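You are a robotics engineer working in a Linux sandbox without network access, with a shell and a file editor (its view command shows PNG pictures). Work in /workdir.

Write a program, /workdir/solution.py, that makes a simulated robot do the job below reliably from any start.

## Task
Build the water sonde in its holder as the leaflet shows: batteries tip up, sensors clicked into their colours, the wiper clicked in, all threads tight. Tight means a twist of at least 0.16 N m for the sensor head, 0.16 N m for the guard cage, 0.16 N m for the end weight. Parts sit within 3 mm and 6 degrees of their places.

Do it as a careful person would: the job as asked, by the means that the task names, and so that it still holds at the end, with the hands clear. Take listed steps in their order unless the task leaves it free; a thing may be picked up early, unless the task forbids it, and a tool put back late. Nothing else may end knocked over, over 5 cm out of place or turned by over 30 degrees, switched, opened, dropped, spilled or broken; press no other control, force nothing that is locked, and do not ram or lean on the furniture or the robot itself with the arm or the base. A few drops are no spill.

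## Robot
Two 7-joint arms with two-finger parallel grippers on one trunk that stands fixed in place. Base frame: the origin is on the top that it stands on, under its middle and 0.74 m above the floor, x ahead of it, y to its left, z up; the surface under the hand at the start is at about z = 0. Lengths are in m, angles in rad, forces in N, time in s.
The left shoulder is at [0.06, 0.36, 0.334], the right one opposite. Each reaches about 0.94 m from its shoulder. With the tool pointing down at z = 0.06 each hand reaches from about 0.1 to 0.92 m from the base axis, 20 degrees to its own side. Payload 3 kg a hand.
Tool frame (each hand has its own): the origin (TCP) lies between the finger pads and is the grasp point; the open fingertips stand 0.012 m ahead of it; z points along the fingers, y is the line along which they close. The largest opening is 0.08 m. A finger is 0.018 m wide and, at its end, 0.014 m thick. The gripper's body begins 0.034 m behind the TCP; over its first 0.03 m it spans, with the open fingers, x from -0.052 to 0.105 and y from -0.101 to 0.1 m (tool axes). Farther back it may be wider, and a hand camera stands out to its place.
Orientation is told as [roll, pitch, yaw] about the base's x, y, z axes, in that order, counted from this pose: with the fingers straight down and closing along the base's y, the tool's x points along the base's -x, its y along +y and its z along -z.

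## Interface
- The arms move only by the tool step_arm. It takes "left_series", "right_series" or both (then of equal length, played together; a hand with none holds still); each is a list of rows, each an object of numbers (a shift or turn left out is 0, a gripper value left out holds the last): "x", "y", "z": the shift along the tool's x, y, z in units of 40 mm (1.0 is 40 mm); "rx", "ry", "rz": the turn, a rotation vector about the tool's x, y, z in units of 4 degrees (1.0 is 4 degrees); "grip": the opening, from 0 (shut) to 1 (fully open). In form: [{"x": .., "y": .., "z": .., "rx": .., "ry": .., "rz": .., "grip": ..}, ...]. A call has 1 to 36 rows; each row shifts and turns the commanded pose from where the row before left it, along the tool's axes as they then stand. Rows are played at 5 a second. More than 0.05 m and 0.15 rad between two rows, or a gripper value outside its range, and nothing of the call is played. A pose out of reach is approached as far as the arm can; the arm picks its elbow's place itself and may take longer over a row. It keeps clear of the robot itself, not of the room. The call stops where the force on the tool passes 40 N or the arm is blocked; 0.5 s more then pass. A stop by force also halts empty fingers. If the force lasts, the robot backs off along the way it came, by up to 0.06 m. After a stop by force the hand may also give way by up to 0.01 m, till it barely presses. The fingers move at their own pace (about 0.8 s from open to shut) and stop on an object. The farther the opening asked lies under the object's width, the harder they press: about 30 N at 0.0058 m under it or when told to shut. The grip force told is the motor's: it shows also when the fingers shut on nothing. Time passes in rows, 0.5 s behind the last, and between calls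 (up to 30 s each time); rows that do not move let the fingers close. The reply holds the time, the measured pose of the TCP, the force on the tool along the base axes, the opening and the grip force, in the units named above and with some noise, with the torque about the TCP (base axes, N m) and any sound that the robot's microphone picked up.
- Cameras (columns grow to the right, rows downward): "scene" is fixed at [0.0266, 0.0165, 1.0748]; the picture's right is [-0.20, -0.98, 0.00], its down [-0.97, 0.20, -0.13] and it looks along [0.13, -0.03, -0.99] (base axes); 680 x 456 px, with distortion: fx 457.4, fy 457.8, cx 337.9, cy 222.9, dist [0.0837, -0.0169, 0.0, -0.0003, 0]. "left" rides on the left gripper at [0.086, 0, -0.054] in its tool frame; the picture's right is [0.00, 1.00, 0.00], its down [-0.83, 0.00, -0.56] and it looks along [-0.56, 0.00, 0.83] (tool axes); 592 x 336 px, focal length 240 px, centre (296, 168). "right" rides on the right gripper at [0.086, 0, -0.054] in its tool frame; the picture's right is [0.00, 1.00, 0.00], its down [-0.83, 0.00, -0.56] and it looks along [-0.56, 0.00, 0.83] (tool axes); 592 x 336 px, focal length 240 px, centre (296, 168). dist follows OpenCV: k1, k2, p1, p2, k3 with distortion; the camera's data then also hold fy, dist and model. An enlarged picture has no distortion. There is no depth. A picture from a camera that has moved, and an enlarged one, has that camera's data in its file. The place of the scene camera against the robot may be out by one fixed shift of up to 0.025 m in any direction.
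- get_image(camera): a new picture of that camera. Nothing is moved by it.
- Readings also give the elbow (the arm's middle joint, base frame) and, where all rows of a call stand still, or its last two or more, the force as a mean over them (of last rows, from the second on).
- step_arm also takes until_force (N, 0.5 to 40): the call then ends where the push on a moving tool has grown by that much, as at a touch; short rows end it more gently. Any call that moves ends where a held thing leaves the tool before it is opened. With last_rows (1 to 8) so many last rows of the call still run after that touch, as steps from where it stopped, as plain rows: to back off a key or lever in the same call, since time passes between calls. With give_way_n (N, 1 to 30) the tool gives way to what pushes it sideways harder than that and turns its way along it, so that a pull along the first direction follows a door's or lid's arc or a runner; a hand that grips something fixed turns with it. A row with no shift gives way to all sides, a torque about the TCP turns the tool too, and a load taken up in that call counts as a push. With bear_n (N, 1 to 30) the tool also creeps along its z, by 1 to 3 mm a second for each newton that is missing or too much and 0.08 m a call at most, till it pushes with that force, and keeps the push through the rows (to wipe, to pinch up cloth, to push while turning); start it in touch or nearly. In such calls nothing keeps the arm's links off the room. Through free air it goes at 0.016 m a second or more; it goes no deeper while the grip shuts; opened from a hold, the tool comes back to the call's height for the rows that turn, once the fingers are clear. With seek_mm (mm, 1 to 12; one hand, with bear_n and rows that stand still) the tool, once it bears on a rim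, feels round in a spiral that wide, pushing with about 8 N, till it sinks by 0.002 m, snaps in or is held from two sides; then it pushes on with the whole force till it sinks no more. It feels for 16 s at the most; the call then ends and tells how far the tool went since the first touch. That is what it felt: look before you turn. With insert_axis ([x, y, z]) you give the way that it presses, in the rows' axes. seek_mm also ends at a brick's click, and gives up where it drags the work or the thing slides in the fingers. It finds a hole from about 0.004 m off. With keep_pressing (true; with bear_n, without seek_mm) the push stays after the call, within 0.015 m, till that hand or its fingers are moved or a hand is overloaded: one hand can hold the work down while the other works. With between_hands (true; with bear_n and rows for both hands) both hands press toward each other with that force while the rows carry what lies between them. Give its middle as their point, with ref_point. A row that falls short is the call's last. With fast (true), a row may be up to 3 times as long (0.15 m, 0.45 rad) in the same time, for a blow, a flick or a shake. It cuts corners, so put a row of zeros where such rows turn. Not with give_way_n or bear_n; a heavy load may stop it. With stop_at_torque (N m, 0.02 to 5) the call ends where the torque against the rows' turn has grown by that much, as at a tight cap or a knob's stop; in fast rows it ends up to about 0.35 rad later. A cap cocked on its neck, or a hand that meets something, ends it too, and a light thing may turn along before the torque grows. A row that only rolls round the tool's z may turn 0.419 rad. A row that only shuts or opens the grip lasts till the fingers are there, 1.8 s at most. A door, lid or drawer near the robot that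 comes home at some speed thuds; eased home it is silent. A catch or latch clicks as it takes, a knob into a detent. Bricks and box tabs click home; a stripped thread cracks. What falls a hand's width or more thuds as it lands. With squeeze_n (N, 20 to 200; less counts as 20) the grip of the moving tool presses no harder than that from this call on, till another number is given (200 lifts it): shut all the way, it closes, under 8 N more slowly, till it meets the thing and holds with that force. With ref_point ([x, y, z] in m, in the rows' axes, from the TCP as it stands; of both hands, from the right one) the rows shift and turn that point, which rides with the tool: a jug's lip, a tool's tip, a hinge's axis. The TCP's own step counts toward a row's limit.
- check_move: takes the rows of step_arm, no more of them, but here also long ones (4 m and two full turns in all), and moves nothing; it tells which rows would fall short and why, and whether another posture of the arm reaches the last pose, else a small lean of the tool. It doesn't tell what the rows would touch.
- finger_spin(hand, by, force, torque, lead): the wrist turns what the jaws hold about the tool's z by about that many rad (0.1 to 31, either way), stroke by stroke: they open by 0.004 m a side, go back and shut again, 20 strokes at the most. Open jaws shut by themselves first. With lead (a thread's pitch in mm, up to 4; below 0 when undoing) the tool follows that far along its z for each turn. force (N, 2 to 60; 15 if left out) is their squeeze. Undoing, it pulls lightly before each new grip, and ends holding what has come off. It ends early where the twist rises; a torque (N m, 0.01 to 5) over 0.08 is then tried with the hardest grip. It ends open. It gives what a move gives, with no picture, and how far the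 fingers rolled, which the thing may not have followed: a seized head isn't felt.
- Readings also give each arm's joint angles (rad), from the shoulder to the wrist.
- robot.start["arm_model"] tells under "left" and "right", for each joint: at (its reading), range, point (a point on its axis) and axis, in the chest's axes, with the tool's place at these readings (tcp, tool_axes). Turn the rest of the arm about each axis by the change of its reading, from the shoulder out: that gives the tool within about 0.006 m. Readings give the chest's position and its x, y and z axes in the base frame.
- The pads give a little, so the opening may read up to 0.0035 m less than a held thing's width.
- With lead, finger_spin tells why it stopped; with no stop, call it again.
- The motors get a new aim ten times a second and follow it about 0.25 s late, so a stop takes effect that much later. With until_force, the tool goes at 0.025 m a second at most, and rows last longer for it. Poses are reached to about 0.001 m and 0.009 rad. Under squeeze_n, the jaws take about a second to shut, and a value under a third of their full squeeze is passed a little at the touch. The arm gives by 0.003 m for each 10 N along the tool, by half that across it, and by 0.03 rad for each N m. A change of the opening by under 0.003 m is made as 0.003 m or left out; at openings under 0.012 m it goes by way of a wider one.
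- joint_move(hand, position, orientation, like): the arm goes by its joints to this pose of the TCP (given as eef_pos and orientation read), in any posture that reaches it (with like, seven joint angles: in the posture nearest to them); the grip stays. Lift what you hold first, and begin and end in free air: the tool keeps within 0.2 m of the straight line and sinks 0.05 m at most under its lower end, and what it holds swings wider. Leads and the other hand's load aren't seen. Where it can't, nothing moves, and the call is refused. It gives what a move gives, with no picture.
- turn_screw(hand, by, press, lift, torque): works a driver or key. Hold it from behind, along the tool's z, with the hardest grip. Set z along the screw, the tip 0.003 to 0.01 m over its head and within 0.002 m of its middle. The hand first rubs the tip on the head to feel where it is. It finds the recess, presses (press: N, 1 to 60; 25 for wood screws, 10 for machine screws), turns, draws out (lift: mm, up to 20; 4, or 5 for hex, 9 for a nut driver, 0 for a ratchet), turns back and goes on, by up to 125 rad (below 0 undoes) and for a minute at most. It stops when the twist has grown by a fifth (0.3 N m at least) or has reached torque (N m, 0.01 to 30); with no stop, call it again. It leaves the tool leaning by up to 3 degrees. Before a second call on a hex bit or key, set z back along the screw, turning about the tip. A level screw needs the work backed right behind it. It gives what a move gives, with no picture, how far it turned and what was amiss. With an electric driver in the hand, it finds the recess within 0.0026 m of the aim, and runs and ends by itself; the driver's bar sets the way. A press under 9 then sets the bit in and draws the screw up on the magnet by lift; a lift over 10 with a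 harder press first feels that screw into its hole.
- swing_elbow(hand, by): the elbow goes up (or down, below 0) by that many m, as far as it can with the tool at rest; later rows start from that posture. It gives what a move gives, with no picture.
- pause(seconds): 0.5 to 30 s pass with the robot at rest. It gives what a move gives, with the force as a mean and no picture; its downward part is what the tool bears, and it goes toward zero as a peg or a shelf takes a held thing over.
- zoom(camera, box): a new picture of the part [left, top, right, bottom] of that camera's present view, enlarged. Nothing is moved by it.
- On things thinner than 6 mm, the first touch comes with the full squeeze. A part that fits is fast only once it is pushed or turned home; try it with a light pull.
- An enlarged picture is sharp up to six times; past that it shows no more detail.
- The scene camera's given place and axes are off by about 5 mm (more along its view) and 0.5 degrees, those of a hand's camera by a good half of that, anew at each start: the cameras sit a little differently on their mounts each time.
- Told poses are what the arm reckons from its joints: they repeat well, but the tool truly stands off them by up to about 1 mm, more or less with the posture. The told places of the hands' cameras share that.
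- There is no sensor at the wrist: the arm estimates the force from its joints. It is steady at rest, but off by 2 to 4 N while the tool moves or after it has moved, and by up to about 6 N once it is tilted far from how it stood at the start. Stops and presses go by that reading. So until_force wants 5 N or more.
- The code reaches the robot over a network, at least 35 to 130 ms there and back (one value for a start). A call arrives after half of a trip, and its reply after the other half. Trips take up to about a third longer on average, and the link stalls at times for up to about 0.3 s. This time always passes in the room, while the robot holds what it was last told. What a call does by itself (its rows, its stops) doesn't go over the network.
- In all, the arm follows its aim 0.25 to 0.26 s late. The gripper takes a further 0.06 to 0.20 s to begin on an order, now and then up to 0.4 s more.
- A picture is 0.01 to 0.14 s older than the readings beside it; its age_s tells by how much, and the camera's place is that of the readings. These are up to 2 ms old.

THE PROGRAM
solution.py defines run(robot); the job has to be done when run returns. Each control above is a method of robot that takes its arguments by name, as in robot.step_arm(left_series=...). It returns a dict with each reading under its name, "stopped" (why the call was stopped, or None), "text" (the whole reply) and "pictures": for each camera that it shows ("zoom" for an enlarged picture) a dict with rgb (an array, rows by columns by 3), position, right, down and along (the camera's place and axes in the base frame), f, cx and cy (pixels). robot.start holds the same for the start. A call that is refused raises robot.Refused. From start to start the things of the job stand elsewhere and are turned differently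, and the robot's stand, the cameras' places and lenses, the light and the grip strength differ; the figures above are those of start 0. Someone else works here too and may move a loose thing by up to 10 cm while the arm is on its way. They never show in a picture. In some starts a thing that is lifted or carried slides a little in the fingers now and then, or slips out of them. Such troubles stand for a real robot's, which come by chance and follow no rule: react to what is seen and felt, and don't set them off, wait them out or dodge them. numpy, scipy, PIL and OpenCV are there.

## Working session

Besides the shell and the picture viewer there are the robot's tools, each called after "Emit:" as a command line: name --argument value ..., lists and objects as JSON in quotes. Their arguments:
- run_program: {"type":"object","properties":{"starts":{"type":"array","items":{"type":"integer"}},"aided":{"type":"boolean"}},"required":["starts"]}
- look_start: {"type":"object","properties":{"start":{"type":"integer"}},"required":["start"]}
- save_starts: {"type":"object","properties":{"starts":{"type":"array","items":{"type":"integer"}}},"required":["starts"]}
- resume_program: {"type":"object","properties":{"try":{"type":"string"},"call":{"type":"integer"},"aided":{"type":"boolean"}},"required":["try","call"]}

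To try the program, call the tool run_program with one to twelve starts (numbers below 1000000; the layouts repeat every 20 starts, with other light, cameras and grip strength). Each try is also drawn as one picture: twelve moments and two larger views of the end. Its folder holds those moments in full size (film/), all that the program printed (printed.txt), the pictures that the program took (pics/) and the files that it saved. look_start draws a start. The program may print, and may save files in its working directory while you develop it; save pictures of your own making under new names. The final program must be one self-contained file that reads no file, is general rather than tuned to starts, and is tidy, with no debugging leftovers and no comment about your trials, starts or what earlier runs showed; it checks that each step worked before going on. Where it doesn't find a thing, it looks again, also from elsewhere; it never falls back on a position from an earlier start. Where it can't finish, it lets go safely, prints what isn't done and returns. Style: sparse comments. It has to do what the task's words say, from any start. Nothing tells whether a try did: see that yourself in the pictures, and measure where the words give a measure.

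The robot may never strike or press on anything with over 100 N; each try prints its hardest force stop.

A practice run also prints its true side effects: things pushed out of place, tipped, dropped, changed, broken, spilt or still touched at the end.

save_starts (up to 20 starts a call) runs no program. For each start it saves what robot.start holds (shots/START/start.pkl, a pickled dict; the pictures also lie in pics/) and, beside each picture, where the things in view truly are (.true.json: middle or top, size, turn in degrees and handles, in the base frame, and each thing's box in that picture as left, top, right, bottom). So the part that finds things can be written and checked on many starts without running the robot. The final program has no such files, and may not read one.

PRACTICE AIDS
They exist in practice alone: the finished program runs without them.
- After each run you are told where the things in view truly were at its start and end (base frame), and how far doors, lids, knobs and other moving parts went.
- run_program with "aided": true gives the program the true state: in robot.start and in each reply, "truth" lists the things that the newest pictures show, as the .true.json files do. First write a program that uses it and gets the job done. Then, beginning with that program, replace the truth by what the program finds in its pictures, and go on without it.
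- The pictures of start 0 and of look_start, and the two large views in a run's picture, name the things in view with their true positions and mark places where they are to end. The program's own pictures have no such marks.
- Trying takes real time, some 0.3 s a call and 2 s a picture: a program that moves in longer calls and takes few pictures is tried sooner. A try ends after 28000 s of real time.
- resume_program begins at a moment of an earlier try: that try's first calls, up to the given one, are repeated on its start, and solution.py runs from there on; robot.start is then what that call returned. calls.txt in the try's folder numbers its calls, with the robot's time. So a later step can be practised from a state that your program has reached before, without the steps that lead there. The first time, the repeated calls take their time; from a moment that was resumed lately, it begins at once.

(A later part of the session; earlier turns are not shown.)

```bash
cd /workdir && ls && wc -l src/* && cat src/a_base.py src/b_shapes.py
```

```text
data
dev
pics
runs
shots
solution.py
src
start0
v
worlds
   96 src/a_base.py
  151 src/b_shapes.py
  287 src/c_vision.py
  388 src/d_arm.py
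  215 src/e_world.py
  135 src/f_bench.py
  248 src/g_plan.py
  348 src/h_job.py
 1868 total
"""Builds the water sonde in its holder. Lengths are in m unless a table says mm."""
import copy
import itertools
from contextlib import contextmanager, suppress
from dataclasses import dataclass, replace
from functools import cached_property

import cv2
import numpy as np
from scipy.sparse.csgraph import dijkstra
from scipy.spatial import cKDTree
from scipy.spatial.transform import Rotation

MM = 0.001
X, Y, Z = np.eye(3)
DOWN = np.diag([-1.0, 1.0, -1.0])
HANDS = ("left", "right")


class Trouble(Exception):
    """A step did not work; it may be tried again."""


def unit(v):
    return v / np.maximum(np.linalg.norm(v, axis=-1, keepdims=True), 1e-12)


def norm(v):
    return float(np.linalg.norm(v))


def turn(vector):
    return Rotation.from_rotvec(vector).as_matrix()


def rotvec(matrix):
    return Rotation.from_matrix(matrix).as_rotvec()


def angle(a, b):
    return float(np.arccos(np.clip(unit(a) @ unit(b), -1, 1)))


def swing(a, b):
    """The shortest turn that takes direction a to direction b."""
    axis = np.cross(a, b)
    if norm(axis) < 1e-9:
        axis = np.cross(a, X if abs(a[0]) < 0.9 else Y)
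    return turn(unit(axis) * angle(a, b))


def circle(count, start=0.0):
    t = start + np.arange(count) * 2 * np.pi / count
    return np.stack([np.cos(t), np.sin(t), 0 * t], 1)


class Pose:
    """A place p and axes r (columns)."""

    def __init__(self, p, r=None):
        self.p = np.array(p, float)
        self.r = np.eye(3) if r is None else np.array(r, float)

    def __matmul__(self, other):
        return Pose(self.p + self.r @ other.p, self.r @ other.r)

    def __call__(self, points):
        return np.asarray(points) @ self.r.T + self.p

    def inverse(self):
        return Pose(-self.p @ self.r, self.r.T)

    def local(self, points):
        return (np.asarray(points) - self.p) @ self.r

    def moved(self, shift):
        return Pose(self.p + shift, self.r)

    def turned(self, rotation, about):
        return Pose(about + rotation @ (self.p - about), rotation @ self.r)

    @property
    def axis(self):
        return self.r[:, 2]

    @property
    def yaw(self):
        return float(np.arctan2(self.r[1, 0], self.r[0, 0]))


def upright(p, yaw=0.0):
    return Pose(p, turn(Z * yaw))


def from_above(p, yaw):
    return Pose(p, turn(Z * yaw) @ DOWN)


# ---------------------------------------------------------------- shapes

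class Drum:
    """A cylinder along z, in mm. With no height it is a mark on a face."""

    def __init__(self, low, high, radius, colour, at=(0, 0, 0), sharp=True):
        self.mark, self.colour, self.sharp = high == low, colour, sharp
        self.centre = np.array([at[0], at[1], (low + high) / 2]) * MM
        self.half = np.array([radius, radius, (high - low) / 2 + (0.1 / radius if self.mark else 0)]) * MM

    def span(self, eye, rays, shrink):
        """Where each ray enters and leaves."""
        eye, (radius, _, half) = eye - self.centre, self.half - shrink
        a = rays[:, 0] ** 2 + rays[:, 1] ** 2
        b = rays[:, :2] @ eye[:2]
        square = b * b - a * (eye[:2] @ eye[:2] - radius ** 2)
        root = np.sqrt(np.maximum(square, 0))
        middle, spread = -eye[2] / rays[:, 2], half / abs(rays[:, 2])
        return np.maximum((-b - root) / a, middle - spread), np.minimum((-b + root) / a, middle + spread)

    def edges(self, eye):
        """Points on the rims and flanks as seen from the eye, and the edges' directions."""
        eye, (radius, _, half) = eye - self.centre, self.half
        bearing = np.arctan2(eye[1], eye[0])
        ring = circle(int(np.clip(radius / MM * 3, 16, 48)), bearing)
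        points = [ring * radius + Z * z for z in ([half] if self.mark else [-half, half])]
        along = [np.cross(Z, ring)] * len(points)
        if not self.mark:
            heights = np.linspace(-half, half, int(np.clip(half / MM, 6, 16)))[1:-1, None] * Z
            for side in (-1, 1):
                flank = circle(1, bearing + side * np.arccos(min(1, radius / max(norm(eye[:2]), 1e-9))))
                points.append(flank * radius + heights)
                along.append(np.tile(Z, (len(heights), 1)))
        return np.vstack(points) + self.centre, np.vstack(along)

    def skin(self, step):
        radius, _, half = self.half
        points = [circle(int(max(8, 6.3 * radius / step))) * radius + Z * z for z in spaced(-half, half, step)]
        for r in spaced(0, radius, step)[:-1]:
            points += [circle(1 + int(6.3 * r / step)) * r + Z * z for z in (-half, half)]
        return np.vstack(points) + self.centre


class Box:
    """A box between two corners, in mm."""
    mark = False

    def __init__(self, low, high, colour, sharp=True):
        self.centre = (np.array(low) + high) / 2 * MM
        self.half = abs(np.array(high) - low) / 2 * MM
        self.colour, self.sharp = colour, sharp

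    def span(self, eye, rays, shrink):
        middle, spread = (self.centre - eye) / rays, (self.half - shrink) / abs(rays)
        return (middle - spread).max(1), (middle + spread).min(1)

    def edges(self, eye):
        points, along = [], []
        for k, direction in enumerate(np.eye(3)):
            run = np.linspace(-0.75, 0.75, int(np.clip(self.half[k] / MM / 2, 2, 14)))[:, None] * direction
            for corner in itertools.product((-1.0, 1.0), repeat=2):
                points.append(self.centre + self.half * (np.insert(corner, k, 0) + run))
                along.append(np.tile(direction, (len(run), 1)))
        return np.vstack(points), np.vstack(along)

    def skin(self, step):
        points = np.stack(np.meshgrid(*[spaced(-h, h, step) for h in self.half]), -1).reshape(-1, 3)
        return points[(abs(points) > self.half - 1e-9).any(1)] + self.centre


def spaced(low, high, step):
    return np.linspace(low, high, 1 + int(np.ceil(abs(high - low) / step)))


def cast(solids, eye, rays, shrink=0.0):
    """How far each ray gets, and the index of the solid that it meets (-1 for none)."""
    rays = np.where(abs(rays) < 1e-9, 1e-9, rays)
    depth, index = np.full(len(rays), np.inf), np.full(len(rays), -1)
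    for k, solid in enumerate(solids):
        near, far = solid.span(eye, rays, shrink)
        hit = (near < far) & (near > 0) & (near < depth)
        depth[hit], index[hit] = near[hit], k
    return depth, index


@dataclass(eq=False)
class Kind:
    """A sort of thing. Its frame stands in its foot, with z along it. Figures in mm."""
    solids: list
    length: float
    cue: str                 # the colour that a search starts from
    period: float = 0.0      # turn about z after which it looks the same; 0: round
    grip: float = 0.0        # where the TCP is when it is held from its top
    sides: tuple = ()        # where it can be held when it lies
    lying: tuple = ()        # heights of its axis at foot and top when it lies
    stands: tuple = (1,)     # 1: it can stand on its foot, -1: on its top

    def __post_init__(self):
        self.length, self.grip = self.length * MM, self.grip * MM
        self.bodies = [s for s in self.solids if not s.mark]
        self.skin = np.vstack([s.skin(0.006 if s.half.max() < 0.045 else 0.01) for s in self.bodies])
        self.middle = Z * self.length / 2
        self.size = float(np.linalg.norm(self.skin - self.middle, axis=1).max())
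        self.step = float(np.clip(max(min(s.half[:2].max() for s in self.bodies[:2]) / 4.5, self.size / 18), 0.003, 0.009))

    def width(self, low, high):
        """The largest diameter between two heights."""
        drums = [s for s in self.bodies if isinstance(s, Drum)]
        return 2 * max([s.half[0] for s in drums if abs(s.centre[2] - (low + high) / 2) < s.half[2] + abs(high - low) / 2],
                       default=0.0)


def sensor(colour, length):
    solids = [Drum(0, 10.5, 3.8, "any"), Drum(10.5, 26, 6, "black"), Drum(26, length, 6, colour),
              Drum(length, length, 3.3, "any", sharp=False)]
    return Kind(solids, length, colour, grip=length - 4, sides=(19,), lying=(6, 6), stands=())


SENSOR_COLOURS = ("red", "yellow", "green", "white")
CELL_HOLES, SENSOR_HOLES, RINGS = circle(4) * 15.4, circle(4) * 16.6, 59.3

HOLDER = Kind([Box((-49.1, -59.8, 0), (49.1, 59.8, 9.5), "grey")]
              + [Box((s * 26, -33.15, 9.5), (s * 33.15, 33.15, 20.85), "black") for s in (-1, 1)]
              + [Box((-33.15, s * 26, 9.5), (33.15, s * 33.15, 20.85), "black") for s in (-1, 1)], 21, "grey", np.pi)
HOUSING = Kind([Box((-24.15, -24.15, 0), (24.15, 24.15, 14.4), "black"), Drum(14.4, 62.7, 29, "blue"),
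                Drum(62.7, 74, 25.75, "black"), Drum(74, 74, 4.55, "black")]
               + [Drum(74, 74, 7.3, "black", at) for at in CELL_HOLES],
               74, "blue", np.pi / 2, grip=54, sides=(28,), lying=(29, 29), stands=(1, -1))
CAPSULE = Kind([Drum(0, 52, 4, "orange"), Drum(52, 61, 6.9, "orange")],
               61, "orange", grip=61, sides=(16,), lying=(4, 7.3), stands=(-1,))
BATTERY = Kind([Drum(0, 36.4, 7, "green"), Drum(36.4, 49.2, 7, "white")],
               50, "green", grip=48, sides=(11,), lying=(7, 7), stands=(1, -1))
HEAD = Kind([Drum(0, 46.6, 29, "blue"), Drum(46.6, 58, 25.6, "black")]
            + [Drum(RINGS, RINGS, 8, colour, at) for at, colour in zip(SENSOR_HOLES, SENSOR_COLOURS)]
            + [Drum(RINGS, RINGS, 5, "black", at) for at in SENSOR_HOLES],
            58, "blue", 2 * np.pi, grip=40, sides=(12,), lying=(29, 29), stands=(1, -1))
SENSORS = [sensor(colour, length) for colour, length in zip(SENSOR_COLOURS, (53, 61, 69, 77))]
WIPER = Kind([Drum(0, 11, 3.76, "white"), Drum(11, 82, 5.08, "white"), Drum(82, 94, 6.7, "black"),
              Box((-22, -2.5, 82), (22, 2.5, 86), "black")] + [Box((s * 10, -2, 78), (s * 21, 2, 82), "yellow") for s in (-1, 1)],
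             94, "black", np.pi, grip=95, sides=(40, 25, 55, 70, 12), lying=(4.8, 7), stands=(-1,))
CAGE = Kind([Drum(0, 18, 29, "black"), Drum(18, 80.5, 29, "any", sharp=False), Drum(80.5, 98.5, 29, "black")],
            98.5, "black", grip=94, sides=(10,), lying=(29, 29))
WEIGHT = Kind([Drum(0, 7.7, 25.5, "any"), Drum(7.7, 17.7, 29.2, "any"), Drum(17.7, 17.7, 27, "white", sharp=False)],
              20, "white", grip=21.5, sides=(-5,), stands=(1, -1))
BLOCKS = [Kind([Box((-68, -48, 0), (68, 48, top), "any"), Box((-68, -48, top), (68, 48, top + 0.1), "plain", sharp=False)],
               top, "plain", np.pi) for top in (23, 29)]
HOLE_FLOOR = 5 * MM
LEAFLET = Kind([Box((0, -220, 0), (1, 220, 282), "white")], 282, "white")
LEAFLET_LEAN = turn(Y * np.radians(20))
```

```bash
cd /workdir && cat src/h_job.py
```

```text
# ---------------------------------------------------------------- the job

TOUCH, PRESS = 8, 28         # N
TWIST = 0.55                 # N m as read; the reading may be 0.15 too high
PLAY = 0.0018                # how far from its seat's height a part may be felt


def fit_held(views, arm, part):
    """Measures how a part sits between the fingers, where it may have slid."""
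    kind, tool, fits = part.kind, arm.pose, []
    slack = [0.8, 0.3, 2.5, 0.4, 2, 3 * (kind.period > 0)] if by_top(part.hold) else [2.5, 1, 2, 3 * (kind.period > 0), 3, 1]
    for slide, tilt in [(0, 0)] + list(itertools.product((0, 0.005), (0, 0.1, -0.1)))[1:]:
        guess = (tool @ part.hold).moved(-slide * Z).turned(turn(tool.r[:, 1] * tilt), tool.p)
        pose, share, _ = fit_edges(views, kind, guess, slack, frame=tool)
        fits.append((share + 0.04 * (slide == tilt == 0), pose))
    part.hold = tool.inverse() @ max(fits, key=lambda fit: fit[0])[1]


def read_rings(view, pose):
    """The sensor head's pose with the turn that its coloured rings show."""
    rings = [(hole + circle(16) * 6.5 + Z * RINGS) * MM for hole in SENSOR_HOLES]
    fits = []
    for turned in (pose @ upright(0 * Z, yaw) for yaw in np.arange(90) * np.pi / 45):
        fits.append((np.mean([view.odds[LOOKS[colour]][view.cells(turned(ring))] for colour, ring in zip(SENSOR_COLOURS, rings)]), turned))
    score, pose = max(fits, key=lambda fit: fit[0])
    if score < 0.3 * 255:
        raise Trouble("the colours of the sensor head are not clear")
    return pose


class Job(Planner):
    def prepare(self):
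        world = self.world
        for arm in self.arms:
            arm.go(arm.pose.moved(Z * max(0.42 - arm.pose.p[2], 0.01)), 0.04)
        self.survey([world.leaflet, world.holder])
        if world.leaflet.pose is None or world.holder.pose is None:
            raise Trouble("the holder and the leaflet were not both found")
        for arm in self.arms:
            self.park(self.other(arm))
            self.calibrate(arm)
        self.survey([thing for thing in world.things if thing is not world.holder])

    def approach(self, way):
        """Brings an arm to the start of a way."""
        arm = way.arm
        if self.other(arm).part is None:
            self.park(self.other(arm))
        self.travel(arm, way.q)
        arm.way = way
        if arm.part is None:
            arm.open(way.opening)
        return arm

    @staticmethod
    def leave(arm):
        """Takes the hand back out the way it came in."""
        out = unit(arm.way.start.p - arm.way.end.p)
        if (left := (arm.way.start.p - arm.pose.p) @ out) > 0.002:
            arm.move(arm.aim.moved(out * left), 0.012)
        arm.way = None

    def look(self, arm, points, but=()):
        view = arm.look(points)
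        view.screens += [(t.kind.bodies, t.pose) for t in self.world.placed(but) if norm(t.middle - points.mean(0)) < 0.2]
        return view

    # ---- picking up

    def locate(self, arm, part):
        """Measures a loose part under the hand."""
        view = self.look(arm, np.vstack([part.skin[::9] + 0.025 * side for side in circle(4)]), [part])
        score, pose = self.world.best([view], part, part.middle, 0.025)
        if score < FOUND:
            part.lose()
            raise Trouble(f"the {part.name} is not where it was")
        turns = part.kind.period > 0 or abs(pose.axis[2]) < 0.7
        yaws = YAWS[:6] if part.kind is HOUSING and abs(pose.axis[2]) > 0.7 else [0.0]
        fits = [fit_edges([view], part.kind, pose @ upright(0 * Z, yaw), [2, 2, 0, 0, 0, 5 * turns]) for yaw in yaws]
        part.pose = max(fits, key=lambda fit: fit[1])[0]

    def seize(self, arm, part, way):
        """Goes in to a grasp and shuts the fingers on the part."""
        arm.go(way.end.moved(unit(way.start.p - way.end.p) * norm(arm.way.start.p - arm.way.end.p)))
        arm.way = way
        arm.move(way.end, 0.005, until_force=TOUCH)
        if norm(arm.pose.p - way.end.p) > 0.003:
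            raise Trouble(f"something is in the way to the {part.name}")
        arm.close()
        if not -0.004 < arm.width - held_width(part.kind, way.hold) < 0.002:
            raise Trouble(f"the fingers missed the {part.name}")

    def fetch(self, part, any_hold=False):
        """Picks the part up. Returns the arm."""
        for _ in range(3):
            way, style = self.plan_pick(part, any_hold)
            arm = self.approach(way)
            if part.seat is None:
                self.locate(arm, part)
            near = [new for new in grasps(part.kind, part.pose, *style) if norm(new.end.p - way.end.p) < 0.012
                    and norm(rotvec(new.end.r.T @ way.end.r)) < 0.14 and new.hold.axis @ way.hold.axis > 0.9]
            if near and self.obstacles(arm, but=[part]).follow(arm.q[None], [near[0].poses], near[0].opening)[1][0] > 0:
                self.seize(arm, part, near[0])
                arm.part, part.hold, part.seat, part.misfit = part, near[0].hold, None, False
                part.pose = arm.pose @ part.hold
                self.leave(arm)
                return arm
        raise Trouble(f"the {part.name} keeps moving")

    def put_down(self, way):
        arm = self.approach(way)
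        arm.move(way.end.moved(-0.004 * Z), 0.003, until_force=TOUCH - 2)
        part = arm.disown()
        part.upset |= part.pose.axis[2] > 0.7 and 1 not in part.kind.stands
        arm.open(way.opening)
        self.leave(arm)

    def make_room(self, crowded):
        """Moves parts away from the holder while that is still easy."""
        for part, later in list(crowded.items()):
            if part.pose is not None and part.seat is None and self.pick_cost(part, True) + 1 < min(later, DETOUR):
                del crowded[part]
                try:
                    self.put_down(self.plan_detour(self.fetch(part, True), part))
                except Trouble:
                    self.withdraw()
                    self.empty_hands()

    def ready(self, part):
        """Gets the part into a hand in such a way that it can go in. Returns the way in."""
        for _ in range(4):
            if part.hold is None:
                self.fetch(part)
            arm = next(arm for arm in self.arms if arm.part is part)
            if way := self.plan_entry(arm, part, part.hold):
                return way
            if takings(part.kind, part.hold):
                self.hand_over(arm, part)
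            else:
                self.put_down(self.plan_detour(arm, part))
        raise Trouble(f"the {part.name} cannot be brought to its place")

    def hand_over(self, giver, part):
        q, way = self.plan_handover(giver, part)
        self.park(way.arm)
        self.travel(giver, q)
        taker = self.approach(way)
        skin = giver.pose(giver.load)
        views = [taker.look(skin), giver.look(skin)]
        for view, arm in zip(views, (giver, taker)):
            view.screens.append((hand_solids(arm.width), arm.pose))
        before = giver.pose @ part.hold
        fit_held(views, giver, part)
        change = giver.pose @ part.hold @ before.inverse()
        self.seize(taker, part, replace(way, start=change @ way.start, end=change @ way.end))
        giver.disown()
        taker.part, part.hold = part, way.hold
        giver.way = Way(giver.aim.moved(-0.06 * giver.aim.axis), giver.aim, giver.width + 0.014)
        giver.open(giver.way.opening)
        self.leave(giver)
        taker.way = None
        self.park(giver)

    # ---- putting in

    def gauge(self, arm, part):
        """Measures the held part and what it goes onto in one picture."""
        carrier = part.carrier
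        view = self.look(arm, np.vstack([arm.pose(arm.load), carrier.skin[::3]]), [carrier])
        view.screens.append((carrier.kind.bodies, carrier.pose))
        fit_held([view], arm, part)
        view.screens[-1] = (part.kind.bodies, arm.pose @ part.hold)
        pose, share, _ = fit_edges([view], carrier.kind, carrier.pose, [1.5, 1.5, 0, 0, 0, 2 * (carrier.kind.period > 0)])
        if share > 0.25:
            self.world.shift(carrier, pose)

    def insert(self, part, way):
        """Lowers the held part into its seat and lets go of it. Returns the arm."""
        arm, carrier = self.approach(way), part.carrier
        mouth = carrier.kind.length - way.seat.p[2]
        early = (way.end @ way.hold).p[2] - (carrier.pose @ way.seat).p[2]
        entered = max(mouth - 0.003, 0.0075)

        def tool(height, aside=0.0):
            return carrier.pose @ way.seat.moved(Z * height + aside * unit(way.seat.p * [1, 1, 0])) @ part.hold.inverse()

        def height():
            return carrier.pose.local((arm.pose @ part.hold).p)[2] - way.seat.p[2]

        self.gauge(arm, part)
        arm.go(tool(height(), 0.003))
        for attempt in range(3):
            arm.move(tool(mouth + 0.005, 0.003 * (attempt == 0)), 0.005, until_force=TOUCH if attempt == 0 else 40)
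            self.gauge(arm, part)
            over = tool(max(height(), mouth + 0.004))
            arm.move(over)
            arm.settle(over)
            arm.move(tool(early - 0.002), 0.0025, until_force=TOUCH)
            if height() > entered and attempt > 0:
                arm.rows([{"x": 0.0}] * 5, bear_n=10, seek_mm=5, insert_axis=(-Z @ arm.pose.r).tolist())
            if height() < entered:
                arm.disown().seat = way.seat
                arm.open(way.opening)
                self.leave(arm)
                return arm
        raise Trouble(f"the {part.name} does not go in")

    def strokes(self, part, total, squeeze):
        """Yields the arm, gripping a part on its thread, and the angle that it may roll, till the total is used up."""
        way, sweep = self.plan_strokes(part, np.sign(total))
        arm = self.approach(way)
        arm.move(way.end, 0.005, until_force=TOUCH)
        if norm(arm.pose.p - way.end.p) > 0.003:
            raise Trouble(f"something is in the way to the {part.name}")
        first = arm.q[6]
        for _ in range(int(abs(total) / sweep) + 1):
            arm.roll(-np.sign(total) * abs(arm.q[6] - first))
            arm.settle(Pose(way.end.p, arm.aim.r))
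            arm.close(squeeze)
            if arm.width < part.kind.width(0, part.kind.length) - 0.01:
                part.lose(upset=True)
                raise Trouble(f"the {part.name} is not on its thread")
            yield arm, lambda: sweep - abs(arm.q[6] - first)
            arm.open(way.opening)
        self.leave(arm)

    def screw(self, part):
        """Turns a part home till it resists. Returns the arm."""
        for arm, left in self.strokes(part, 30, 20):
            arm.move(arm.aim.moved(-0.0015 * Z))
            for _ in range(5):
                if left() > 0.05 and arm.roll(left(), stop_at_torque=0.25)["stopped"] and self.tighten(arm, left()):
                    arm.open(arm.way.opening)
                    self.leave(arm)
                    part.pose = part.carrier.pose @ part.seat
                    return arm
        part.misfit = True
        raise Trouble(f"the {part.name} does not get tight")

    @staticmethod
    def tighten(arm, left):
        """Creeps up to the resistance, then builds up the twist in small steps. Returns whether it got there."""
        if arm.roll(min(left + 0.1, 0.52), 0.015, stop_at_torque=0.25)["stopped"]:
            for _ in range(12):
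                if arm.roll(0.008)["stopped"] or arm.reading("moment")[2] > TWIST:
                    return True
        return False

    def unscrew(self, part):
        for arm, left in self.strokes(part, -20, 40):
            arm.roll(-left())

    def press_home(self, arm, part):
        """Feels for the top of a seated part with the fingertips, and presses it down unless it is home."""
        way = self.plan_touch(arm, part)
        self.approach(way)
        felt = arm.move(way.end.moved(-0.007 * Z), 0.0015, until_force=TOUCH)["stopped"]
        if felt and (part.joint == "click" or part.joint == "push" and arm.pose.p[2] > way.end.p[2] + PLAY):
            arm.move(Pose(np.append(arm.aim.p[:2], way.end.p[2] - 0.012), arm.aim.r), 0.0012, until_force=PRESS)
        high = arm.pose.p[2] - way.end.p[2]
        self.leave(arm)
        if not felt:
            part.lose(upset=True)
            raise Trouble(f"the {part.name} is not in its seat")
        part.misfit = high > PLAY
        part.pose = (part.carrier.pose @ part.seat).moved(Z * high * part.misfit)
        if part.misfit:
            raise Trouble(f"the {part.name} stands {high / MM:.0f} mm too high")

    def inspect_head(self, arm):
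        head = self.world.head
        if not self.visit(arm, [viewpoint(head.middle + 0.03 * Z, yaw, 0.22) for yaw in YAWS[::3]]):
            raise Trouble("the sensor head cannot be looked at")
        view = self.look(arm, head.skin, [head])
        head.pose = fit_edges([view], HEAD, read_rings(view, head.pose), [1.5, 1.5, 0, 0, 0, 4])[0]
        head.seat = head.carrier.pose.inverse() @ head.pose

    def build(self, part):
        """Gets one part into its place, starting again from wherever a mishap leaves it."""
        searches = tries_in_hand = 0
        for _ in range(8):
            try:
                if part.pose is None:
                    searches += 1
                    self.search(part, searches)
                if part.misfit and part.joint == "thread":
                    self.unscrew(part)
                if part.seat is None or part.misfit:
                    arm = self.insert(part, self.ready(part))
                if part.joint == "thread":
                    arm = self.screw(part)
                self.press_home(arm, part)
                if part is self.world.head:
                    self.inspect_head(arm)
                part.built = True
                return
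            except Trouble as trouble:
                print(f"Trying again: {trouble}.")
                self.withdraw()
                tries_in_hand = (tries_in_hand + 1) * (part.hold is not None)
                if tries_in_hand > (0 if 1 in part.kind.stands else 1):
                    self.empty_hands()
        raise Trouble(f"the {part.name} could not be fitted")

    def assemble(self):
        crowded = self.crowded()
        for part in self.world.parts:
            crowded.pop(part, None)
            if not part.built:
                self.make_room(crowded)
                self.build(part)

    def withdraw(self):
        for arm in sorted(self.arms, key=lambda arm: arm.part is not None):
            for _ in range(2):
                with suppress(Trouble):
                    if arm.way is not None and arm.part is None:
                        arm.open(max(arm.way.opening, arm.width))
                    if arm.way is not None:
                        self.leave(arm)

    def empty_hands(self):
        for arm in self.arms:
            if arm.part is not None:
                with suppress(Trouble):
                    for way in self.rests(arm, arm.part)[:1]:
                        self.put_down(way)
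        self.withdraw()

    def finish(self):
        self.empty_hands()
        for arm in self.arms:
            with suppress(Trouble):
                self.park(arm)


def run(robot):
    job = Job(robot)
    try:
        job.prepare()
        job.assemble()
    except Trouble as trouble:
        print(f"Stopped: {trouble}.")
    job.finish()
    missing = [part.name for part in job.world.parts if not part.built]
    print("Not done: " + ", ".join(missing) + "." if missing else "The sonde is built.")
```

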